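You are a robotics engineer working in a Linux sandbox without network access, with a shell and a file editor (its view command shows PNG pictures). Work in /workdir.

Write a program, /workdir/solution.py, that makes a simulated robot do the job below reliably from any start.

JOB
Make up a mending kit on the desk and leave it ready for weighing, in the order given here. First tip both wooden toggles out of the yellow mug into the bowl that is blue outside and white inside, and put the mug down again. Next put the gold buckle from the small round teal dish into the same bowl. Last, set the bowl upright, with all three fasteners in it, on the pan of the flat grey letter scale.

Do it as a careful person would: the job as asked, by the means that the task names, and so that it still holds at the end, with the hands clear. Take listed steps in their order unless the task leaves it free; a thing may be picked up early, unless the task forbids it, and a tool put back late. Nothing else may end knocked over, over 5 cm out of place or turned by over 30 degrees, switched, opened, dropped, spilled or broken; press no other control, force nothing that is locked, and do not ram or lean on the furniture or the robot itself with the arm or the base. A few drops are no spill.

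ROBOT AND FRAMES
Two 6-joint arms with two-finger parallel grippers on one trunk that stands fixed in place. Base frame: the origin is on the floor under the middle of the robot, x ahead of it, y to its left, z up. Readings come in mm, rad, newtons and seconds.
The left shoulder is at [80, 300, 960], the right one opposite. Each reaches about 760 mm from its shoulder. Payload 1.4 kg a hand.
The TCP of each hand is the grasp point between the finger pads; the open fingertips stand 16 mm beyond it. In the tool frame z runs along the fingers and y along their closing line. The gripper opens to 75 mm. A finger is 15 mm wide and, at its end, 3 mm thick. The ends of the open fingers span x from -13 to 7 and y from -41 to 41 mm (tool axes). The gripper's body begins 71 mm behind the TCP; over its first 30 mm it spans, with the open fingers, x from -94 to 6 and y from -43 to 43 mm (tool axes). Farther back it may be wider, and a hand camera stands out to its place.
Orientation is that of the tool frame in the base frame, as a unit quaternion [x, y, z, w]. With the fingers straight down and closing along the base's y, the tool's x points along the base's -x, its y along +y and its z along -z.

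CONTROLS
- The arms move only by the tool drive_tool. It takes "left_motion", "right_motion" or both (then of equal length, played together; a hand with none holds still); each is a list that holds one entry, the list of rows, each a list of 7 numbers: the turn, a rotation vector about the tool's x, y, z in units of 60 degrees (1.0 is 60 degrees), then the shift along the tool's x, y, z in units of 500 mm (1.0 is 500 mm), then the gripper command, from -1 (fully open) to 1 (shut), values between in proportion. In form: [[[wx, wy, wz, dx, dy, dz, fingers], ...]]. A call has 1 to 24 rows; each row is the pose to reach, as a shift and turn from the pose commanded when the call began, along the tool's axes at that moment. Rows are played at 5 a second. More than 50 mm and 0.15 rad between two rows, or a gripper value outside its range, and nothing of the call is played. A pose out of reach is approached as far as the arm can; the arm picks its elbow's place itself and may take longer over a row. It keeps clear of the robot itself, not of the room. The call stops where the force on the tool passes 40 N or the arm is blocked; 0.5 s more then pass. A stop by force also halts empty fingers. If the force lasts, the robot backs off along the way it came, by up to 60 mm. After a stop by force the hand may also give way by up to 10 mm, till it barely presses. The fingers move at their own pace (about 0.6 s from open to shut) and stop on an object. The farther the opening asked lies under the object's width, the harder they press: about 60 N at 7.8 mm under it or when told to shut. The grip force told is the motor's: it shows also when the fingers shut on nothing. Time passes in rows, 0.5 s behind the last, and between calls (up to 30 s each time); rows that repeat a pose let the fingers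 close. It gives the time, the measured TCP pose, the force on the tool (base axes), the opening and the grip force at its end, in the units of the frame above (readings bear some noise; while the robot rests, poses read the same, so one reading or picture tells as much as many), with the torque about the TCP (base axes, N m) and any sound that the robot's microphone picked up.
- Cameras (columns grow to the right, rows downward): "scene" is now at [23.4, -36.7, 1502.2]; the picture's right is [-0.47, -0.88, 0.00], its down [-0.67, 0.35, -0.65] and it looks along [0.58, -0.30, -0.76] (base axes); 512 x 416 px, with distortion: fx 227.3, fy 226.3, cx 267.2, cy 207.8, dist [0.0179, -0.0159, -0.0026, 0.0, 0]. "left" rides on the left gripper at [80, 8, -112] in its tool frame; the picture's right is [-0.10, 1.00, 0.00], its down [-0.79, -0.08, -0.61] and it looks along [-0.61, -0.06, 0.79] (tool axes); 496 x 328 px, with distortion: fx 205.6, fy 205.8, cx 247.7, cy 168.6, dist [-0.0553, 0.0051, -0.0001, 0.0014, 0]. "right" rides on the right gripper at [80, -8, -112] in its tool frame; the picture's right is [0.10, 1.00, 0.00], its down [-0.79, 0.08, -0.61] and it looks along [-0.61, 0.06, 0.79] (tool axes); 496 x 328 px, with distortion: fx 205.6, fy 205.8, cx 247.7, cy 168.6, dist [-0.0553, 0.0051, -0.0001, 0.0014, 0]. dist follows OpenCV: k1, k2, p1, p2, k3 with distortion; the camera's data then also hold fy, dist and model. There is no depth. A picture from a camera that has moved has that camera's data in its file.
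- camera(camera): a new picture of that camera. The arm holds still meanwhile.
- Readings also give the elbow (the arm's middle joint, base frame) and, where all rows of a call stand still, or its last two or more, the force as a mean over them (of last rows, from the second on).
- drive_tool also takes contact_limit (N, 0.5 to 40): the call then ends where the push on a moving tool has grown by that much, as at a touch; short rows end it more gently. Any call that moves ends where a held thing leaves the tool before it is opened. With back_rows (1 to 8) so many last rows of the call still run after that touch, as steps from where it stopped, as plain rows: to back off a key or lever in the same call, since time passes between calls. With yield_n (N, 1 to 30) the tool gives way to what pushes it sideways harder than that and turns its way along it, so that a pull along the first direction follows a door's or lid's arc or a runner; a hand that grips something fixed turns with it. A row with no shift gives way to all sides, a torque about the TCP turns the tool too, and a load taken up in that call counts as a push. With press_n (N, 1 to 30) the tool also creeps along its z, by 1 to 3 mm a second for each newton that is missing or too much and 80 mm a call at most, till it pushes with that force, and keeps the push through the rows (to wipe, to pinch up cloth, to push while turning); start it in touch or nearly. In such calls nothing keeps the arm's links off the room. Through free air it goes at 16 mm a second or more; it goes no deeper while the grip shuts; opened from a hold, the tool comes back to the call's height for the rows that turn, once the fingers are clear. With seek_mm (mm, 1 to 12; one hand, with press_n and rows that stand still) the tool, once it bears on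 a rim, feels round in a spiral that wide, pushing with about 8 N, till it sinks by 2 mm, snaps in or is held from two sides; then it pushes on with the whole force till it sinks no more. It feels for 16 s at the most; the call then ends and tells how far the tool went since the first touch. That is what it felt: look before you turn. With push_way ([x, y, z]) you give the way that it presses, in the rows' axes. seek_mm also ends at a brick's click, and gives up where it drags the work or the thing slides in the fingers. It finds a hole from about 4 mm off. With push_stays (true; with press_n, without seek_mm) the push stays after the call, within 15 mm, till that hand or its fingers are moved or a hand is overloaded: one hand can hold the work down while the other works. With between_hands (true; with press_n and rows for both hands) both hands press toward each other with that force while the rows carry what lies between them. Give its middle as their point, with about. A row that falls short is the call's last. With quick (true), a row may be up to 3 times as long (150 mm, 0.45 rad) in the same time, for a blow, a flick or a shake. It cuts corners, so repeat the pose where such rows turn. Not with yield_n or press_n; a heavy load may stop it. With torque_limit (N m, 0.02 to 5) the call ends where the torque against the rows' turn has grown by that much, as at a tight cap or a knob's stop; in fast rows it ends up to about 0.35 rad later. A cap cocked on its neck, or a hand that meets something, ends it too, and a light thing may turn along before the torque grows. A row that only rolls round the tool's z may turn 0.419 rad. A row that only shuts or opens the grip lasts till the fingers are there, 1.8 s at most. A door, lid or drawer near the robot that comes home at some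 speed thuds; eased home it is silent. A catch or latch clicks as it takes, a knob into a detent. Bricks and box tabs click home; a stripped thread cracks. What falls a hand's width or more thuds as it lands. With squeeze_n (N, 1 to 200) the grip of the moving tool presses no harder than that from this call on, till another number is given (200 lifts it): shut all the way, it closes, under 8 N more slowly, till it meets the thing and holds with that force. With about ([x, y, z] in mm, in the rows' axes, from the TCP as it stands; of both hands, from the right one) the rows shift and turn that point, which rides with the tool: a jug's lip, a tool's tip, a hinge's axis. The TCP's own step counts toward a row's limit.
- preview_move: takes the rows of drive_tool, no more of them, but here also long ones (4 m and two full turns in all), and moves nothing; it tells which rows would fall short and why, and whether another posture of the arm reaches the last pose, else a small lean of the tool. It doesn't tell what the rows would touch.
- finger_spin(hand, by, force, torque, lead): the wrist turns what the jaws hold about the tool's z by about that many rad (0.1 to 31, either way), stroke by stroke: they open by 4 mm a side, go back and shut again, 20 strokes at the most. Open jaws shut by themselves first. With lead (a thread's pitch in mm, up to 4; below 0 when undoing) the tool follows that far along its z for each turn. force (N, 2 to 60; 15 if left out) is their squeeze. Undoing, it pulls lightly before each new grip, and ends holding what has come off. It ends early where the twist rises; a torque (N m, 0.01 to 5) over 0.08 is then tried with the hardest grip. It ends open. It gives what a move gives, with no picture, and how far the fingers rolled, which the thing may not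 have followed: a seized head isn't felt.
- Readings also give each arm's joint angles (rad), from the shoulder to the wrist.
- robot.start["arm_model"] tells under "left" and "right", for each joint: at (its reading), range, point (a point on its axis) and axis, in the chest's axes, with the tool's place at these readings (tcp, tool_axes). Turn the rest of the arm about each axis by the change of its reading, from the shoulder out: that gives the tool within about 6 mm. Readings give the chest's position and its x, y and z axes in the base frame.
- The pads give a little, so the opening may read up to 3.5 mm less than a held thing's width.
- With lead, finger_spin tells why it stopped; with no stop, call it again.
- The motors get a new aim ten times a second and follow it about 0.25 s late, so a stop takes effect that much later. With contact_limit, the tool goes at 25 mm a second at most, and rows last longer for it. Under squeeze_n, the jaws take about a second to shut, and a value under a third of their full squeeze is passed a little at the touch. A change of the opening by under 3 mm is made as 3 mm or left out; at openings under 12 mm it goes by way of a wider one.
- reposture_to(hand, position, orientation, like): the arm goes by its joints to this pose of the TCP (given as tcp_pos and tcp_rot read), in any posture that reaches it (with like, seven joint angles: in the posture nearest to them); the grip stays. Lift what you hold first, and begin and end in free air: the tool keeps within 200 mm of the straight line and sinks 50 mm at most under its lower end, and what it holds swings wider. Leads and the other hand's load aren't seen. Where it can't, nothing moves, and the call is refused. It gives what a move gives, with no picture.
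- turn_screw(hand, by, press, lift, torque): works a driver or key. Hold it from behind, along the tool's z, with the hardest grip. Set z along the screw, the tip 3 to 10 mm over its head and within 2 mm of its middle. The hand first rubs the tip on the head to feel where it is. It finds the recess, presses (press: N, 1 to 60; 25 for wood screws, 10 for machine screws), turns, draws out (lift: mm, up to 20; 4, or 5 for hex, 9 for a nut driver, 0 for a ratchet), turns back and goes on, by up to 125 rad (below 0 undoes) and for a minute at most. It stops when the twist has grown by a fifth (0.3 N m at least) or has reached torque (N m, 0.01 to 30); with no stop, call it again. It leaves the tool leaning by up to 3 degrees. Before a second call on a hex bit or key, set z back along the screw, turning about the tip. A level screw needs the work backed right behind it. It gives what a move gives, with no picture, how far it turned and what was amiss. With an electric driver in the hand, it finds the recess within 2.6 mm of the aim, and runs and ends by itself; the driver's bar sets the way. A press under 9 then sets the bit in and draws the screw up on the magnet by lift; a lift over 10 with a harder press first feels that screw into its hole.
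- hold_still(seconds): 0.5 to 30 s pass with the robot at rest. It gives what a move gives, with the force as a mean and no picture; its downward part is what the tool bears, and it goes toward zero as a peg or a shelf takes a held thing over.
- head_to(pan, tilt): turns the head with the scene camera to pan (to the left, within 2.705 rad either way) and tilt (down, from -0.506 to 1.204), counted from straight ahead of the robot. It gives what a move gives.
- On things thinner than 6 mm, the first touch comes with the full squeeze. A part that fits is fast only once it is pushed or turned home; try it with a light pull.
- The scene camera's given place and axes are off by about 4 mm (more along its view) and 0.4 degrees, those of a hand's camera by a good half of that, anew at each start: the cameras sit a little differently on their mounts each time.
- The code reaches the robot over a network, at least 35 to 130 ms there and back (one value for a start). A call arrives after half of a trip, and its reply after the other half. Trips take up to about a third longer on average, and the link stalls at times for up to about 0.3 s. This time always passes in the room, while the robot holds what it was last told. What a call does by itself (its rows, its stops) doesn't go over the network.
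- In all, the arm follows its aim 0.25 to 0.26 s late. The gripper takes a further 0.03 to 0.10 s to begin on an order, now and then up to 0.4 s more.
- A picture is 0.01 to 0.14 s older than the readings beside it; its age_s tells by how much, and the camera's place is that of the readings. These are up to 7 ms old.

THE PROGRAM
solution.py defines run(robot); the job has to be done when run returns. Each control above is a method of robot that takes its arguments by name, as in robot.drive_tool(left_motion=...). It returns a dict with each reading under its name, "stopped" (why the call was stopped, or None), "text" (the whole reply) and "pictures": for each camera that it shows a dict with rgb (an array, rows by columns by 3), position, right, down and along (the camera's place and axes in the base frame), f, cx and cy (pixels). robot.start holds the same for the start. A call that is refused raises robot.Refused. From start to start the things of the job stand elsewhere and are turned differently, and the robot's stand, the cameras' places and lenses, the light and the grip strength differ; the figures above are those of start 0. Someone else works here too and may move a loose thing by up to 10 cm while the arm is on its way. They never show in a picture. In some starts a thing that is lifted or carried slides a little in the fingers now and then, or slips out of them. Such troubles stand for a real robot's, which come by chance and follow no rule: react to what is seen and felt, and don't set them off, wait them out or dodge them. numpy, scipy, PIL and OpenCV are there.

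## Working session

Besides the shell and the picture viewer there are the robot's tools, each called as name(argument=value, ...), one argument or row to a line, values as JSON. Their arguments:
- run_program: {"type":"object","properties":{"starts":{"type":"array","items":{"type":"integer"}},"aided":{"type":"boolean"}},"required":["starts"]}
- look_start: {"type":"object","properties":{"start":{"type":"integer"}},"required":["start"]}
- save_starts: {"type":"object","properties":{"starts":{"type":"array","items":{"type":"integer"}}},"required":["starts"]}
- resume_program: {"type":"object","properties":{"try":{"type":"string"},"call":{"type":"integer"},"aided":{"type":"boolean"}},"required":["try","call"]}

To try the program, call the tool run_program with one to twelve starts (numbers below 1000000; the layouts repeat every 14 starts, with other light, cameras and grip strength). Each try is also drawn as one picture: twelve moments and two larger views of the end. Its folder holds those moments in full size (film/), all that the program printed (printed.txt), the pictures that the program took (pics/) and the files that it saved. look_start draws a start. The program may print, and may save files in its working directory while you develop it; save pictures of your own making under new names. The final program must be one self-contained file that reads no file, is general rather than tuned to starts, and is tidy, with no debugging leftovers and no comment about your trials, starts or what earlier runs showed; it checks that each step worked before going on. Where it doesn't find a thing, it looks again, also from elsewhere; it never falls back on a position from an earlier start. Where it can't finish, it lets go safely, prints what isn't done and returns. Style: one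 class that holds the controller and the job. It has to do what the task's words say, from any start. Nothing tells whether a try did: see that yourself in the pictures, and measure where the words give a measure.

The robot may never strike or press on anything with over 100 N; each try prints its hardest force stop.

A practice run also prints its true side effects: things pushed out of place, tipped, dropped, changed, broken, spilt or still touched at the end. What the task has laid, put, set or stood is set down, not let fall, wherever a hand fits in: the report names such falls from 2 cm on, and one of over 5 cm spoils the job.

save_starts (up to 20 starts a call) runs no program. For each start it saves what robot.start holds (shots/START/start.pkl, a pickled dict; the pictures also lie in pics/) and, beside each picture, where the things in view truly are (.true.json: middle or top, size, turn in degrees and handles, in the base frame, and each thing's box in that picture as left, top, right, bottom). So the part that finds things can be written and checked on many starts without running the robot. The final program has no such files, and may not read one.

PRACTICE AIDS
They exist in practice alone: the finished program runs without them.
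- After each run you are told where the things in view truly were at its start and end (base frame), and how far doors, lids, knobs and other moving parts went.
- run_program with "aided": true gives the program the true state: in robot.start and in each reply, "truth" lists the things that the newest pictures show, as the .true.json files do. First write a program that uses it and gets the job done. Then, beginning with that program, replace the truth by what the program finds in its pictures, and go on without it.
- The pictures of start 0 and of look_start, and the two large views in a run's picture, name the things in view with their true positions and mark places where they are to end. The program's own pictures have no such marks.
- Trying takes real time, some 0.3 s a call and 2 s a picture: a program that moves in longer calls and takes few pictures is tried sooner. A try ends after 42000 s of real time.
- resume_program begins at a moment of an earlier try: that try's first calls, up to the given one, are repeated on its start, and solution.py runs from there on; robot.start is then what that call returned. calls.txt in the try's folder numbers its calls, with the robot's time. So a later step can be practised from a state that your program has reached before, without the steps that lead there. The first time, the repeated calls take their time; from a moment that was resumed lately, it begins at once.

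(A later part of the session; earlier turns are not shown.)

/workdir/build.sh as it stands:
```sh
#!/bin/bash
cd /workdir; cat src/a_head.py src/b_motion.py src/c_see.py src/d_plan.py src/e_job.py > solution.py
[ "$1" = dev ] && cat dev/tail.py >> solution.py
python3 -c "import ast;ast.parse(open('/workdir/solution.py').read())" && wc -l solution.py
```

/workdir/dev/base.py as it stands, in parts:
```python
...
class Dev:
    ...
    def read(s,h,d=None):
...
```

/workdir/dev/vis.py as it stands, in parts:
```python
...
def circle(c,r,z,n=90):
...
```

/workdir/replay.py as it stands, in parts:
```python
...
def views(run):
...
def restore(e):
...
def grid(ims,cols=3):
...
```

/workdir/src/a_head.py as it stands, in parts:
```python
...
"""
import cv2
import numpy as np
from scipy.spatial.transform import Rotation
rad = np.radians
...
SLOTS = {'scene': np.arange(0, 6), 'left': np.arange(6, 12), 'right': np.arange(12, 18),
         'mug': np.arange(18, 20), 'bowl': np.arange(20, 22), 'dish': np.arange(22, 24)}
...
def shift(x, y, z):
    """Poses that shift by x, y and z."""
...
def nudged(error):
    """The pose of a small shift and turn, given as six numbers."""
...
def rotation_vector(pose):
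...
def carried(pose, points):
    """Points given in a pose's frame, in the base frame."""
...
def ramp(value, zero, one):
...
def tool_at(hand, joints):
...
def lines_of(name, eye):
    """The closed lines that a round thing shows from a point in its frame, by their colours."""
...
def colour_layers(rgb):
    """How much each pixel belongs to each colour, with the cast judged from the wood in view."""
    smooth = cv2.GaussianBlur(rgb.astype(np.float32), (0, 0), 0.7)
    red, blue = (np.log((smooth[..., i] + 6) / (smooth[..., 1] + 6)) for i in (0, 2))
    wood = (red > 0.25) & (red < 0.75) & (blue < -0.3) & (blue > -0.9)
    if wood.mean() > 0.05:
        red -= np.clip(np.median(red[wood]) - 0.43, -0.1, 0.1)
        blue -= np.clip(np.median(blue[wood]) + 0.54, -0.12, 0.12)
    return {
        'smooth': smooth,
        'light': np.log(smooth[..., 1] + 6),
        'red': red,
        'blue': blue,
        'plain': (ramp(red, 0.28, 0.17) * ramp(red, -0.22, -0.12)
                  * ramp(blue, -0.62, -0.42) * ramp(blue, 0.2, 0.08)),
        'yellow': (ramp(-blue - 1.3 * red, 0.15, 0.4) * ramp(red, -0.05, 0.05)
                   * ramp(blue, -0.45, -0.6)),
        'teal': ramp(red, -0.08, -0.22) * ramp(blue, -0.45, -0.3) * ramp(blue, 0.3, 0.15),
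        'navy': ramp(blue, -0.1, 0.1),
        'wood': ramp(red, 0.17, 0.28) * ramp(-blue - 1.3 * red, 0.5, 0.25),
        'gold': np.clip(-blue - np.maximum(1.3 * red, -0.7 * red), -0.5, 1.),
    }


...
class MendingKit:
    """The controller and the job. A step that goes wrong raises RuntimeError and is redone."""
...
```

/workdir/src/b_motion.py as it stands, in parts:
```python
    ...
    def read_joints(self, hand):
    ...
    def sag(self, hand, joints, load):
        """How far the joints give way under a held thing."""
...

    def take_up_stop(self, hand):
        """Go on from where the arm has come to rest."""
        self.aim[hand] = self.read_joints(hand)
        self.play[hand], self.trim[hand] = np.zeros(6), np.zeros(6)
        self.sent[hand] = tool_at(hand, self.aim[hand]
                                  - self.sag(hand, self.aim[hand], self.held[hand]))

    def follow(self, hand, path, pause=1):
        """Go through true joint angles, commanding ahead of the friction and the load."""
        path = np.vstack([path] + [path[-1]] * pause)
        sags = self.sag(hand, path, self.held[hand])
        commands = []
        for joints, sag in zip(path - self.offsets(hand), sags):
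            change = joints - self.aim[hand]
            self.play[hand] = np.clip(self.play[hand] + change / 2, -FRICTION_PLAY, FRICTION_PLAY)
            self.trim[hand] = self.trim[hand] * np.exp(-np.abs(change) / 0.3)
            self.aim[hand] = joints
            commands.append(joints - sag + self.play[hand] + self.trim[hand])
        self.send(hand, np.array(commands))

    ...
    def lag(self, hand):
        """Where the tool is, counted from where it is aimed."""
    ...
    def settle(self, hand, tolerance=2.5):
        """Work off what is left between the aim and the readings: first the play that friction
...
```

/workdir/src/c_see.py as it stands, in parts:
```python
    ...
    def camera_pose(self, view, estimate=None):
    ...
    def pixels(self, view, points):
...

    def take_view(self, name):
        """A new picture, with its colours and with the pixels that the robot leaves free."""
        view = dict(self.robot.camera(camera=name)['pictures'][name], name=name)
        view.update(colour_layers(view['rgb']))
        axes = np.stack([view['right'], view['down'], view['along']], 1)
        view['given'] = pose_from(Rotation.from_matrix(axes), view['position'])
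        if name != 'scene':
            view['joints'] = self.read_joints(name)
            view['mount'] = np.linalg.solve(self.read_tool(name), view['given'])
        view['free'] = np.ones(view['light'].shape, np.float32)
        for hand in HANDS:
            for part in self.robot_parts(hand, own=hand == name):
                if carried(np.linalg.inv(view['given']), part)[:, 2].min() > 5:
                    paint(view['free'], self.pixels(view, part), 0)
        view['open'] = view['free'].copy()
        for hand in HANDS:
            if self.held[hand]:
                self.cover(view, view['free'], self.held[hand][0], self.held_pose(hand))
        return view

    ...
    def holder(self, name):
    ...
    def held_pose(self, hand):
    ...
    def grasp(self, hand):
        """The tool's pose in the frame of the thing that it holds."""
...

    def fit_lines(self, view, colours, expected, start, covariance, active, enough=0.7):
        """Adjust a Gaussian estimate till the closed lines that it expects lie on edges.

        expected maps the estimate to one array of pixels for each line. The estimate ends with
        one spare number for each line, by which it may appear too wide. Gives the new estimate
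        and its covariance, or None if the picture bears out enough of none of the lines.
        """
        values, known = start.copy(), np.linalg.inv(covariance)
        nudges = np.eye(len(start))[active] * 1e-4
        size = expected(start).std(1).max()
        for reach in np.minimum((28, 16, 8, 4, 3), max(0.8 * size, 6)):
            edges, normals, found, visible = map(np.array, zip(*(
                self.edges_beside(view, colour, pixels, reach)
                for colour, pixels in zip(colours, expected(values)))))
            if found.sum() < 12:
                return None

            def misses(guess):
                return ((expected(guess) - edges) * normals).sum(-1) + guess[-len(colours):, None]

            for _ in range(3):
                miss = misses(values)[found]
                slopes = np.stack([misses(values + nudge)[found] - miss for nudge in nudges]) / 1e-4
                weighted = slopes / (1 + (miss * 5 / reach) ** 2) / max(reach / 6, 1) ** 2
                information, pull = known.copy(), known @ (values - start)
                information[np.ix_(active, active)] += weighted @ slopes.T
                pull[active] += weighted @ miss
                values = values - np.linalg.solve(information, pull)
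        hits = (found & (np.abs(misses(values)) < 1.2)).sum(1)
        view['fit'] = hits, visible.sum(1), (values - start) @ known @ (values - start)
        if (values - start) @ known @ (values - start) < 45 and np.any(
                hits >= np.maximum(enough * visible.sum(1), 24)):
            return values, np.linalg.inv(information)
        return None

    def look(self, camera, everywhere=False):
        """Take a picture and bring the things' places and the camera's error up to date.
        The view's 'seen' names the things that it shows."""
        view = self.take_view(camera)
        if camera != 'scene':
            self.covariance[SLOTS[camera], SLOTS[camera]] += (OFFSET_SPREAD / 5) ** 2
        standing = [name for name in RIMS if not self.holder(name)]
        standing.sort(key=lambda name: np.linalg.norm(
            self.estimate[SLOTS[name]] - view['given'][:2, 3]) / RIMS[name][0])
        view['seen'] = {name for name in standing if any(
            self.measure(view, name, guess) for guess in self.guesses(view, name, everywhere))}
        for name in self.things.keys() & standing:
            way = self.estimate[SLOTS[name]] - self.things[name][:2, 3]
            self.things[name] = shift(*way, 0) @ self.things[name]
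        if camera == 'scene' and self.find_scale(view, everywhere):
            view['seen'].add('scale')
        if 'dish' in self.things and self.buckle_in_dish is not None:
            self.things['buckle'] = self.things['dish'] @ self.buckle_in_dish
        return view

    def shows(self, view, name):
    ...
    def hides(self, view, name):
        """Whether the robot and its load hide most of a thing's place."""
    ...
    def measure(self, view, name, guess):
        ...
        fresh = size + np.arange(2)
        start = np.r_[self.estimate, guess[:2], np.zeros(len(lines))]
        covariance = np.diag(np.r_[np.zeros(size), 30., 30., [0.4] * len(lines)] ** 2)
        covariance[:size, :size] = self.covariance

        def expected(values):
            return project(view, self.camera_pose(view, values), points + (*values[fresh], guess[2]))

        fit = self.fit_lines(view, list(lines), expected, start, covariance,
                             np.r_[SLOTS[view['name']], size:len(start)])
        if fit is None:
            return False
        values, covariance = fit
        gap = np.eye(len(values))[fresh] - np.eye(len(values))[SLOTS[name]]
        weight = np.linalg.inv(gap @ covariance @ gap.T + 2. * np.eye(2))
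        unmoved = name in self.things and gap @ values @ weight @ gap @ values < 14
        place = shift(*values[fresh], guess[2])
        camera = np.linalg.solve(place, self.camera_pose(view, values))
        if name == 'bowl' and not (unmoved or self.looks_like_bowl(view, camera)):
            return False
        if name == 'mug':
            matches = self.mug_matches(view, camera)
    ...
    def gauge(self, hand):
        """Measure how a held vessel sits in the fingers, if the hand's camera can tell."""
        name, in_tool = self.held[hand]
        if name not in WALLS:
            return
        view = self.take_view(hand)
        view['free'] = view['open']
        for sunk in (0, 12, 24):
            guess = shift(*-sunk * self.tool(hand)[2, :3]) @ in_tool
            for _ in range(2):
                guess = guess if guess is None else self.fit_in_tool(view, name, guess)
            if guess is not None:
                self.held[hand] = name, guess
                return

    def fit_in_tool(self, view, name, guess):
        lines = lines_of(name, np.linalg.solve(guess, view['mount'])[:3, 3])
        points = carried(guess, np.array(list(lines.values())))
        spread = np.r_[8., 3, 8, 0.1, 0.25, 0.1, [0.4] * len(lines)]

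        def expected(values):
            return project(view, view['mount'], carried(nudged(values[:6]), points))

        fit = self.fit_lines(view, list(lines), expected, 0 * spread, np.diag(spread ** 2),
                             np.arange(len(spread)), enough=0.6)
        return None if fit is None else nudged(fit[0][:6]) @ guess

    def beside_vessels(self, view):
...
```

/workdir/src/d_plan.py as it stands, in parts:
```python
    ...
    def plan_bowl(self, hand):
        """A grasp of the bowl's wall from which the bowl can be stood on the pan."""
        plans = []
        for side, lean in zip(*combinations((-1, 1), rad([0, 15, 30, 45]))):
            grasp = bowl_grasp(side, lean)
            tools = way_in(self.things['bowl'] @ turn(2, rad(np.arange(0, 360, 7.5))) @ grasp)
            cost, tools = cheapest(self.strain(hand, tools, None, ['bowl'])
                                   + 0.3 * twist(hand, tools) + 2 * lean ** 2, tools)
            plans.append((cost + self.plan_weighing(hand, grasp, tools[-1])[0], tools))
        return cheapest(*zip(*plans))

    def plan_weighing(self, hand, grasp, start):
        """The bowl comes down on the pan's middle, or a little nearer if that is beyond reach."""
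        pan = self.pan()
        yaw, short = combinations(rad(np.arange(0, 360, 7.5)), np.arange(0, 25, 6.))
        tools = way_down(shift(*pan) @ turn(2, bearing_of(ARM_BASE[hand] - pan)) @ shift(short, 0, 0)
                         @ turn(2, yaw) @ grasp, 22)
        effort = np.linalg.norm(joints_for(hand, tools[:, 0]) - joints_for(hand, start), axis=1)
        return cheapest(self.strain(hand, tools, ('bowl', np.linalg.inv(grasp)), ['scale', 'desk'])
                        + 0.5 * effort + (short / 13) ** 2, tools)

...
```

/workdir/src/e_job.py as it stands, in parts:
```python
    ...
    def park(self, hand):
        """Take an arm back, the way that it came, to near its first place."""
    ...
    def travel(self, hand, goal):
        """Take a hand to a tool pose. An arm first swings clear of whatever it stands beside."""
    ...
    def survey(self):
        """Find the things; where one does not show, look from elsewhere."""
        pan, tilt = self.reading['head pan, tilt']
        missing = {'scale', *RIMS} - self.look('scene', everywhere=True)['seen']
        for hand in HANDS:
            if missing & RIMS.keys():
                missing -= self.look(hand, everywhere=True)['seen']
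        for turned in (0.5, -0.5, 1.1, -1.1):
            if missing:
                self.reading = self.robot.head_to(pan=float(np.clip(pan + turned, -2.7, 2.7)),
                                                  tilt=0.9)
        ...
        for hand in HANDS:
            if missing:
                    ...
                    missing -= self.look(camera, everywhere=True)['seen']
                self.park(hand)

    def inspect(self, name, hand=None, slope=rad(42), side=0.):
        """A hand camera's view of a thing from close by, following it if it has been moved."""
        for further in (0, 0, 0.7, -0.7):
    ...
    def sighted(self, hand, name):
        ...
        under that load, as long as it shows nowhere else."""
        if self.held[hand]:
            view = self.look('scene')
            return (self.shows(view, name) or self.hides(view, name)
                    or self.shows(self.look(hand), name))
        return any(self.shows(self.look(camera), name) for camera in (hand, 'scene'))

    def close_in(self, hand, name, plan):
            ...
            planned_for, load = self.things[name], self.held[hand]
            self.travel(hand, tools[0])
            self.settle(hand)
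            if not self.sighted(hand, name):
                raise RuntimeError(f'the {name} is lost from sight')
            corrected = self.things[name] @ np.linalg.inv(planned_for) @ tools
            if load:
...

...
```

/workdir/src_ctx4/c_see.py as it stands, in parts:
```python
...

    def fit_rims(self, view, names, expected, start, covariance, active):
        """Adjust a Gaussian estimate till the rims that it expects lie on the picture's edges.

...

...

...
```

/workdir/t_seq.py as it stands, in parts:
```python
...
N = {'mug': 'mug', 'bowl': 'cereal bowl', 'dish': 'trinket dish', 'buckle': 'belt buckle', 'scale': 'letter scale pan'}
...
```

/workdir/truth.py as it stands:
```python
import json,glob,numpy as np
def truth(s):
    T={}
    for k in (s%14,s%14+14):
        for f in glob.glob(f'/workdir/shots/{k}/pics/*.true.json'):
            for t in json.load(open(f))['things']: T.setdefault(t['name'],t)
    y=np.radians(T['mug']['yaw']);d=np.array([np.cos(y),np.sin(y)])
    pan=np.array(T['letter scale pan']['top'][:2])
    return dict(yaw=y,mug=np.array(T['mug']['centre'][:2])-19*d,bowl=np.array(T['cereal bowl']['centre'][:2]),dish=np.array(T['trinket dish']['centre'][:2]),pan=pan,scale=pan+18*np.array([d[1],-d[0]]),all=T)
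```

```bash
cd /workdir && python3 - <<'E'
s=open('src/b_motion.py').read()
old=s[s.index("    def take_up_stop"):s.index("    def follow")]
new='''    def take_up_stop(self, hand):
        """Go on from where the arm has come to rest. A stop makes that the commanded pose; at
        the end of its reach, the arm still hangs under the command by its load."""
        load = None if self.reading['stopped'] else self.held[hand]
        self.aim[hand] = self.read_joints(hand)
        self.play[hand], self.trim[hand] = np.zeros(6), np.zeros(6)
        self.sent[hand] = tool_at(hand, self.aim[hand] - self.sag(hand, self.aim[hand], load))

    def anchor(self, hand):
        """Command the present pose outright, so that further rows count from a known one."""
        pose = self.sent[hand]
        with contextlib.suppress(self.robot.Refused):
            self.reading = self.robot.reposture_to(
                hand=hand, position=pose[:3, 3].tolist(),
                orientation=Rotation.from_matrix(pose[:3, :3]).as_quat().tolist(),
                like=list(map(float, self.reading[hand + '_joint angles'])))

'''
s=s.replace(old,new)
open('src/b_motion.py','w').write(s)
s=open('src/a_head.py').read()
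s=s.replace('import cv2\n','import contextlib\n\nimport cv2\n',1)
open('src/a_head.py','w').write(s)
s=open('src/e_job.py').read()
s=s.replace('''        if self.held[hand]:
            view = self.look('scene')
            return (self.shows(view, name) or self.hides(view, name)
                    or self.shows(self.look(hand), name))
        return any(self.shows(self.look(camera), name) for camera in (hand, 'scene'))
''','''        scene = self.look('scene')
        if self.held[hand] and (self.shows(scene, name) or self.hides(scene, name)):
            return True
        return self.shows(self.look(hand), name) or self.shows(scene, name)
''')
s=s.replace('''            self.travel(hand, tools[0])
            self.settle(hand)
            if not self.sighted''','''            self.travel(hand, tools[0])
            if np.linalg.norm(self.lag(hand)) > 24:
                raise RuntimeError(f'something holds the {hand} arm back')
            self.settle(hand)
            if not self.sighted''')
s=s.replace('''            self.park(hand)

    def note_loss''','''            self.park(hand)
            self.anchor(hand)

    def note_loss''')
open('src/e_job.py','w').write(s)
s=open('src/d_plan.py').read()
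s=s.replace("rad([0, 15, 30, 45])","rad([0, 15, 30, 45, 53])").replace("np.arange(0, 25, 6.)","np.arange(0, 31, 6.)")
open('src/d_plan.py','w').write(s)
E
./build.sh dev; cat replay.py; cat > t_gauge.py <<'E'
from t_seq import *
ims=[]
for run in sys.argv[1:]:
    for e in views(run):
        if e[2]!='gauge':continue
        k=restore(e);n=k.held[e[1]][0]
        a=k.grasp(e[1]);v=k.take_view(e[1]);k.take_view=lambda n:v;k.gauge(e[1]);p=k.held_pose(e[1]);d=np.linalg.solve(a,k.grasp(e[1]))
        print(run,e[0],n,v.get('fit'),d[:3,3].round(),np.degrees(rotation_vector(d)).round(),k.grasp(e[1])[:3,3].round())
        if np.abs(d-np.eye(4)).max()>1e-6 and len(sys.argv)>2:continue
        im=v['rgb'][:,:,::-1].copy()
        for L in lines_of(n,np.linalg.solve(p,k.camera_pose(v))[:3,3]).values():
            for q in k.pixels(v,carried(p,L)):cv2.circle(im,tuple(int(round(a)) for a in q),1,(0,255,0),-1)
        ims.append(im[:240])
if ims:grid(ims,3)
E
python3 t_gauge.py 021_start124 021_start125
```

```text
1478 solution.py
import sys,pickle,time,numpy as np,cv2,types,glob
exec(''.join(open(f'/workdir/src/{f}.py').read() for f in('a_head','b_motion','c_see','d_plan','e_job')))
np.set_printoptions(precision=2,suppress=True,linewidth=200)
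def views(run):
    return pickle.load(open(glob.glob(f'/workdir/runs/{run}*/views.pkl')[0],'rb'))
def restore(e):
    n,cam,ev,state,pic,tr=e
    k=MendingKit.__new__(MendingKit);k.__dict__.update(pickle.loads(state))
    k.__dict__.setdefault('handle_signs',np.zeros(180))
    k.__dict__.setdefault('buckle_in_dish',shift(0,0,4))
    k.robot=types.SimpleNamespace(camera=lambda camera:{'pictures':{camera:pic}})
    return k
def draw(k,v,n=''):
    im=(v['rgb'][:,:,::-1]*(.6+.4*v['free'][...,None])).astype(np.uint8).copy()
    T=dict(k.things)
    for h in HANDS:
        if k.held[h]:T[k.held[h][0]]=k.held_pose(h)
    for name,p in T.items():
        pts=ring(*RIMS[name],36) if name in RIMS else np.array([(x,y,0) for x in np.linspace(-110,110,12) for y in(-85,85)]+[(x,y,0) for y in np.linspace(-85,85,10) for x in(-110,110)]) if name=='scale' else np.array([(x,y,3) for x in(-16,16) for y in(-12,12)])
        for q in k.pixels(v,carried(p,pts)):cv2.circle(im,tuple(int(round(a)) for a in q),1,(0,255,0) if name in v.get('seen',[]) else (0,0,255),-1)
    cv2.putText(im,str(n),(4,16),0,.5,(0,255,255),1)
    return cv2.copyMakeBorder(im,0,416-im.shape[0],0,512-im.shape[1],cv2.BORDER_CONSTANT)
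def grid(ims,cols=3):
    ims=ims+[ims[0]*0]*(-len(ims)%cols)
    cv2.imwrite('/workdir/v/a.png',np.vstack([np.hstack(ims[i:i+cols]) for i in range(0,len(ims),cols)]))
if __name__=='__main__':
    ims=[]
    for arg in sys.argv[1:]:
        run,ns=arg.split(':')
        for e in views(run):
            if str(e[0]) in ns.split(','):
                k=restore(e);v=k.look(e[1],e[2]);print(run,e[0],v['seen']);ims.append(draw(k,v,f'{run} {e[0]}'))
    grid(ims)
021_start124 17 mug (array([42]), array([44]), np.float64(0.004725820595659129)) [1. 0. 0.] [ 0.  0. -1.] [66. -0. 60.]
021_start124 22 mug (array([35]), array([43]), np.float64(0.006514692879453953)) [ 0. -0. -0.] [-0. -0.  1.] [67. -0. 60.]
021_start124 31 mug (array([45]), array([47]), np.float64(0.0005934081133224735)) [-2.  0.  1.] [ 0. -7. -1.] [65. -0. 61.]
021_start124 75 bowl (array([44, 11]), array([47, 56]), np.float64(15.724875720344842)) [0. 0. 0.] [ 0. -0.  0.] [-54. -44.  52.]
021_start124 79 bowl (array([ 8, 13]), array([56, 63]), np.float64(4.451107148741584)) [0. 0. 0.] [ 0. -0.  0.] [-54. -44.  52.]
021_start125 21 mug (array([41]), array([44]), np.float64(0.00448831954138172)) [ 2.  0. -2.] [-1. -2. -0.] [69. -0. 60.]
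021_start125 26 mug (array([42]), array([44]), np.float64(0.04319132710190421)) [-2. -0. -0.] [-0.  2.  0.] [67. -0. 62.]
021_start125 34 mug (array([44]), array([44]), np.float64(0.005682893707878224)) [2. 0. 0.] [ 0. -2. -0.] [68. -0. 61.]
021_start125 80 bowl (array([38]), array([54]), np.float64(0.14018872138095706)) [-6. -0.  1.] [ 1. -1.  1.] [ 33. -62.  55.]
021_start125 85 bowl (array([46]), array([57]), np.float64(0.14251246763858377)) [ 3. -0. -5.] [ 1. -2.  2.] [ 29. -65.  56.]
021_start125 90 bowl (array([52]), array([55]), np.float64(0.07592025480606868)) [-2.  1.  4.] [-0.  1. -1.] [ 32. -63.  55.]
```

View /workdir/v/a.png

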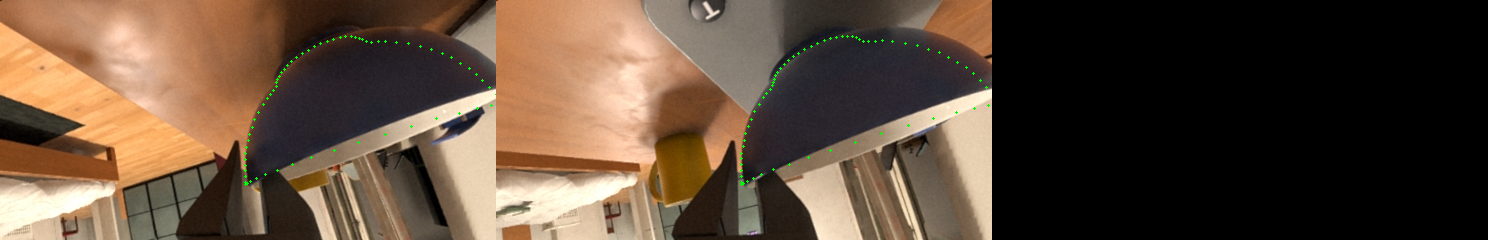

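```bash
cd /workdir && cat > t_g2.py <<'E'
from t_seq import *
import replay
E=[]
for d in sorted(glob.glob('runs/01[029]*/views.pkl')+glob.glob('runs/02[1-9]*/views.pkl')):
    run=d.split('/')[1]
    for e in views(run):
        k=restore(e)
        if e[1]!='scene' and k.holder('bowl')==e[1]:E.append((run,e))
for run,e in E:
    o=f'{run} {e[0]:3d}'
    for lo,hi in ((-.1,.1),(-.25,.1),(-.35,.1),(-.4,.2)):
        k=restore(e);v=k.take_view(e[1]);v['navy']=ramp(v['blue'],lo,hi);k.take_view=lambda n:v;a=k.grasp(e[1]);k.gauge(e[1]);p=k.held_pose(e[1])
        t=[t for t in e[5] if t['name']=='cereal bowl'][0];ok=np.abs(a-k.grasp(e[1])).max()>1e-6
        o+=' | %s %.2f dz%+3.0f dt%+3.0f'%('ok' if ok else '--',(v['fit'][0]/v['fit'][1]).max(),(p@shift(0,0,34))[2,3]-t['centre'][2],np.degrees(np.arccos(p[2,2]))-t['tilt'])
    print(o)
E
python3 t_g2.py
```

```text
010_start4  71 | ok 0.96 dz +2 dt +0 | ok 0.96 dz +2 dt +0 | ok 0.96 dz +2 dt +0 | ok 0.96 dz +2 dt +0
010_start4  78 | ok 0.98 dz +3 dt +0 | ok 0.98 dz +3 dt +0 | ok 0.98 dz +3 dt +0 | ok 0.98 dz +3 dt +0
010_start6  74 | ok 0.93 dz +1 dt +1 | ok 0.87 dz +1 dt +1 | ok 0.78 dz +1 dt +1 | ok 0.84 dz +1 dt +1
010_start8  78 | ok 0.91 dz+13 dt +0 | ok 0.75 dz+13 dt +0 | ok 0.70 dz+13 dt +0 | ok 0.70 dz+13 dt +0
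012_start112  68 | ok 0.98 dz +5 dt +0 | ok 0.98 dz +5 dt +0 | ok 0.98 dz +5 dt +0 | ok 0.98 dz +5 dt +0
012_start113  73 | ok 0.83 dz +2 dt -0 | ok 0.83 dz +2 dt -0 | ok 0.85 dz +3 dt -0 | ok 0.83 dz +3 dt -0
012_start114  75 | ok 0.68 dz +5 dt +0 | ok 0.98 dz +5 dt +0 | ok 1.00 dz +6 dt +0 | ok 1.00 dz +5 dt +0
012_start114  80 | ok 0.68 dz +3 dt +1 | ok 0.97 dz +4 dt +0 | ok 1.00 dz +4 dt +0 | ok 0.98 dz +4 dt +1
012_start117  74 | ok 0.74 dz +6 dt +1 | ok 0.93 dz +6 dt +1 | ok 0.96 dz +6 dt +1 | ok 0.96 dz +6 dt +1
021_start115 131 | ok 0.83 dz +2 dt -0 | ok 0.96 dz +2 dt -0 | ok 0.96 dz +2 dt -0 | ok 0.96 dz +2 dt -0
021_start115 139 | ok 0.62 dz +0 dt -0 | ok 0.73 dz +1 dt -1 | ok 0.79 dz +1 dt -0 | ok 0.75 dz +1 dt -1
021_start115 146 | ok 0.78 dz +2 dt -0 | ok 0.84 dz +2 dt -0 | ok 0.86 dz +2 dt -0 | ok 0.82 dz +2 dt -0
021_start116  75 | ok 1.00 dz +2 dt +1 | ok 1.00 dz +2 dt +1 | ok 1.00 dz +2 dt +1 | ok 1.00 dz +2 dt +1
021_start116  78 | ok 1.02 dz +4 dt -1 | ok 1.02 dz +4 dt -1 | ok 1.02 dz +4 dt -1 | ok 1.02 dz +4 dt -1
021_start118  75 | ok 0.73 dz +1 dt -0 | ok 0.71 dz +1 dt -0 | ok 0.73 dz +1 dt -0 | ok 0.76 dz +1 dt -0
021_start118  80 | ok 0.86 dz +2 dt -1 | ok 0.81 dz +2 dt -1 | ok 0.75 dz +2 dt -1 | ok 0.75 dz +2 dt -1
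021_start122  77 | ok 1.02 dz +1 dt +1 | ok 1.02 dz +1 dt +1 | ok 1.02 dz +1 dt +1 | ok 1.02 dz +1 dt +1
021_start122  82 | ok 0.96 dz +2 dt +1 | ok 0.96 dz +2 dt +1 | ok 0.96 dz +2 dt +1 | ok 0.96 dz +2 dt +1
021_start123  69 | ok 0.65 dz +1 dt +1 | ok 0.76 dz +2 dt +1 | ok 0.84 dz +2 dt +1 | ok 0.82 dz +2 dt +1
021_start123  73 | ok 0.60 dz +4 dt -0 | ok 0.88 dz +5 dt -0 | ok 0.95 dz +5 dt -1 | ok 0.98 dz +5 dt -1
021_start124  75 | -- 0.94 dz +5 dt -2 | -- 0.32 dz +5 dt -2 | -- 0.35 dz +5 dt -2 | -- 0.44 dz +5 dt -2
021_start124  79 | -- 0.21 dz +9 dt -4 | ok 0.62 dz +6 dt -0 | ok 0.64 dz +5 dt -0 | ok 0.67 dz +6 dt -0
021_start125  80 | ok 0.70 dz +3 dt -0 | ok 0.79 dz +2 dt +0 | ok 0.68 dz +3 dt +2 | ok 0.76 dz +2 dt +0
021_start125  85 | ok 0.81 dz -2 dt +0 | ok 1.00 dz +0 dt -1 | ok 0.98 dz +0 dt -1 | ok 0.98 dz +0 dt -1
021_start125  90 | ok 0.95 dz +1 dt -1 | ok 0.98 dz +1 dt -1 | ok 0.93 dz +1 dt -0 | ok 0.91 dz +1 dt -0
```

```bash
cd /workdir && python3 - <<'E'
s=open('src/a_head.py').read()
s=s.replace("'navy': ramp(blue, -0.1, 0.1)","'navy': ramp(blue, -0.25, 0.1)")
open('src/a_head.py','w').write(s)
s=open('src/c_see.py').read()
s=s.replace("covariance, active, enough=0.7):","covariance, active):")
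s=s.replace("""by which it may appear too wide. Gives the new estimate
        and its covariance, or None if the picture bears out enough of none of the lines.""","""by which it may appear too wide. Gives the new estimate,
        its covariance, and the share of each line that the picture bears out.""")
s=s.replace("""            if found.sum() < 12:
                return None
""","""            if found.sum() < 12:
                return start, covariance, np.zeros(len(colours))
""")
old=s[s.index("        view['fit'] = hits"):s.index("    def look(")]
s=s.replace(old,"""        likely = (values - start) @ known @ (values - start) < 45
        return values, np.linalg.inv(information), likely * hits / np.maximum(visible.sum(1), 34)

""")
s=s.replace("""        fit = self.fit_lines(view, list(lines), expected, start, covariance,
                             np.r_[SLOTS[view['name']], size:len(start)])
        if fit is None:
            return False
        values, covariance = fit
""","""        active = np.r_[SLOTS[view['name']], size:len(start)]
        values, covariance, shown = self.fit_lines(view, lines, expected, start, covariance, active)
        if shown.max() < 0.7:
            return False
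""")
s=s.replace("""        fit = self.fit_lines(view, list(lines), expected, 0 * spread, np.diag(spread ** 2),
                             np.arange(len(spread)), enough=0.6)
        return None if fit is None else nudged(fit[0][:6]) @ guess
""","""        values, _, shown = self.fit_lines(view, lines, expected, 0 * spread, np.diag(spread ** 2),
                                          np.arange(len(spread)))
        return nudged(values[:6]) @ guess, shown.mean()
""")
s=s.replace("""            for _ in range(2):
                guess = guess if guess is None else self.fit_in_tool(view, name, guess)
            if guess is not None:
                self.held[hand] = name, guess
                return
""","""            for _ in range(2):
                guess, shown = self.fit_in_tool(view, name, guess)
            if shown > 0.6:
                self.held[hand] = name, guess
                return
""")
open('src/c_see.py','w').write(s)
s=open('dev/tail.py').read()
s=s.replace("""    def take_view(self, name):
""","""    def fit_lines(self, view, *a):
        r = MendingKit.fit_lines(self, view, *a); view['fit'] = r[2].round(2).tolist(); return r
    def take_view(self, name):
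""")
open('dev/tail.py','w').write(s)
s=open('replay.py').read()
s=s.replace("def views(run):","""_fl=MendingKit.fit_lines
def _fit(self,view,*a):
    r=_fl(self,view,*a);view['fit']=r[2].round(2);return r
MendingKit.fit_lines=_fit
def views(run):""")
open('replay.py','w').write(s)
E
cat > t_g2.py <<'E'
from t_seq import *
for d in sorted(glob.glob('runs/01[029]*/views.pkl')+glob.glob('runs/02[13-9]*/views.pkl')):
    run=d.split('/')[1];o=run
    for e in views(run):
        k=restore(e)
        if e[1]=='scene' or not k.held[e[1]] or k.held[e[1]][0]=='buckle':continue
        n=k.held[e[1]][0];v=k.take_view(e[1]);k.take_view=lambda n:v;a=k.grasp(e[1]);k.gauge(e[1]);p=k.held_pose(e[1])
        t=[t for t in e[5] if t['name']==N[n]][0];ok=np.abs(a-k.grasp(e[1])).max()>1e-6
        o+=' | %s %s %s %+.0f'%(n[0],'ok' if ok else '--',v['fit'],np.degrees(np.arccos(p[2,2]))-t['tilt'])
    print(o)
E
python3 t_g2.py; ls runs/019*/views.pkl
```

```text
010_start4 | b ok [0.96] +0 | b ok [0.98] +0
010_start6 | b ok [0.87] +1
010_start8 | b ok [0.75] +0
012_start112 | b ok [0.98] +0
012_start113 | b ok [0.83] -0
012_start114 | b ok [0.98] +0 | b ok [0.97] +0
012_start117 | b ok [0.93] +1
012_start121
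019_start113 | m ok [0.96] +1 | m ok [0.98] -1 | m ok [1.] +0
019_start117 | m ok [0.92] -0 | m ok [0.96] +0 | m ok [0.98] +0
019_start119 | m ok [0.98] -0 | m ok [0.94] -0 | m ok [0.96] -1
019_start121 | m ok [0.98] +0 | m ok [0.98] +3 | m ok [0.91] +2
021_start115 | m ok [0.98] +0 | m ok [0.98] -1 | m ok [1.] +2 | m ok [1.] -0 | b ok [0.96] -0 | b ok [0.73] -1 | b ok [0.84] -0
021_start116 | m ok [0.84] +1 | m ok [0.79] -0 | m ok [0.86] +0 | b ok [1.] +1 | b ok [1.02] -1
021_start118 | m ok [0.93] +1 | m ok [0.84] +2 | m ok [0.93] +0 | b ok [0.71] -0 | b ok [0.81] -1
021_start122 | m ok [1.02] +1 | m ok [1.] +3 | m ok [0.98] +2 | b ok [1.02] +1 | b ok [0.96] +1
021_start123 | m ok [1.] -0 | m ok [1.02] +0 | m ok [0.96] +0 | b ok [0.76] +1 | b ok [0.88] -0
021_start124 | m ok [0.95] +1 | m ok [0.81] +2 | m ok [0.96] -1 | b -- [0.32] -2 | b ok [0.62] -0
021_start125 | m ok [0.93] +2 | m ok [0.95] +1 | m ok [1.] +0 | b ok [0.79] +0 | b ok [1.] -1 | b ok [0.98] -1
runs/019_start113/views.pkl
runs/019_start117/views.pkl
runs/019_start119/views.pkl
runs/019_start121/views.pkl
```

```bash
cd /workdir && ./build.sh dev && python3 t_mock.py | grep -c "stands on"
```

```text
1476 solution.py
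14
```

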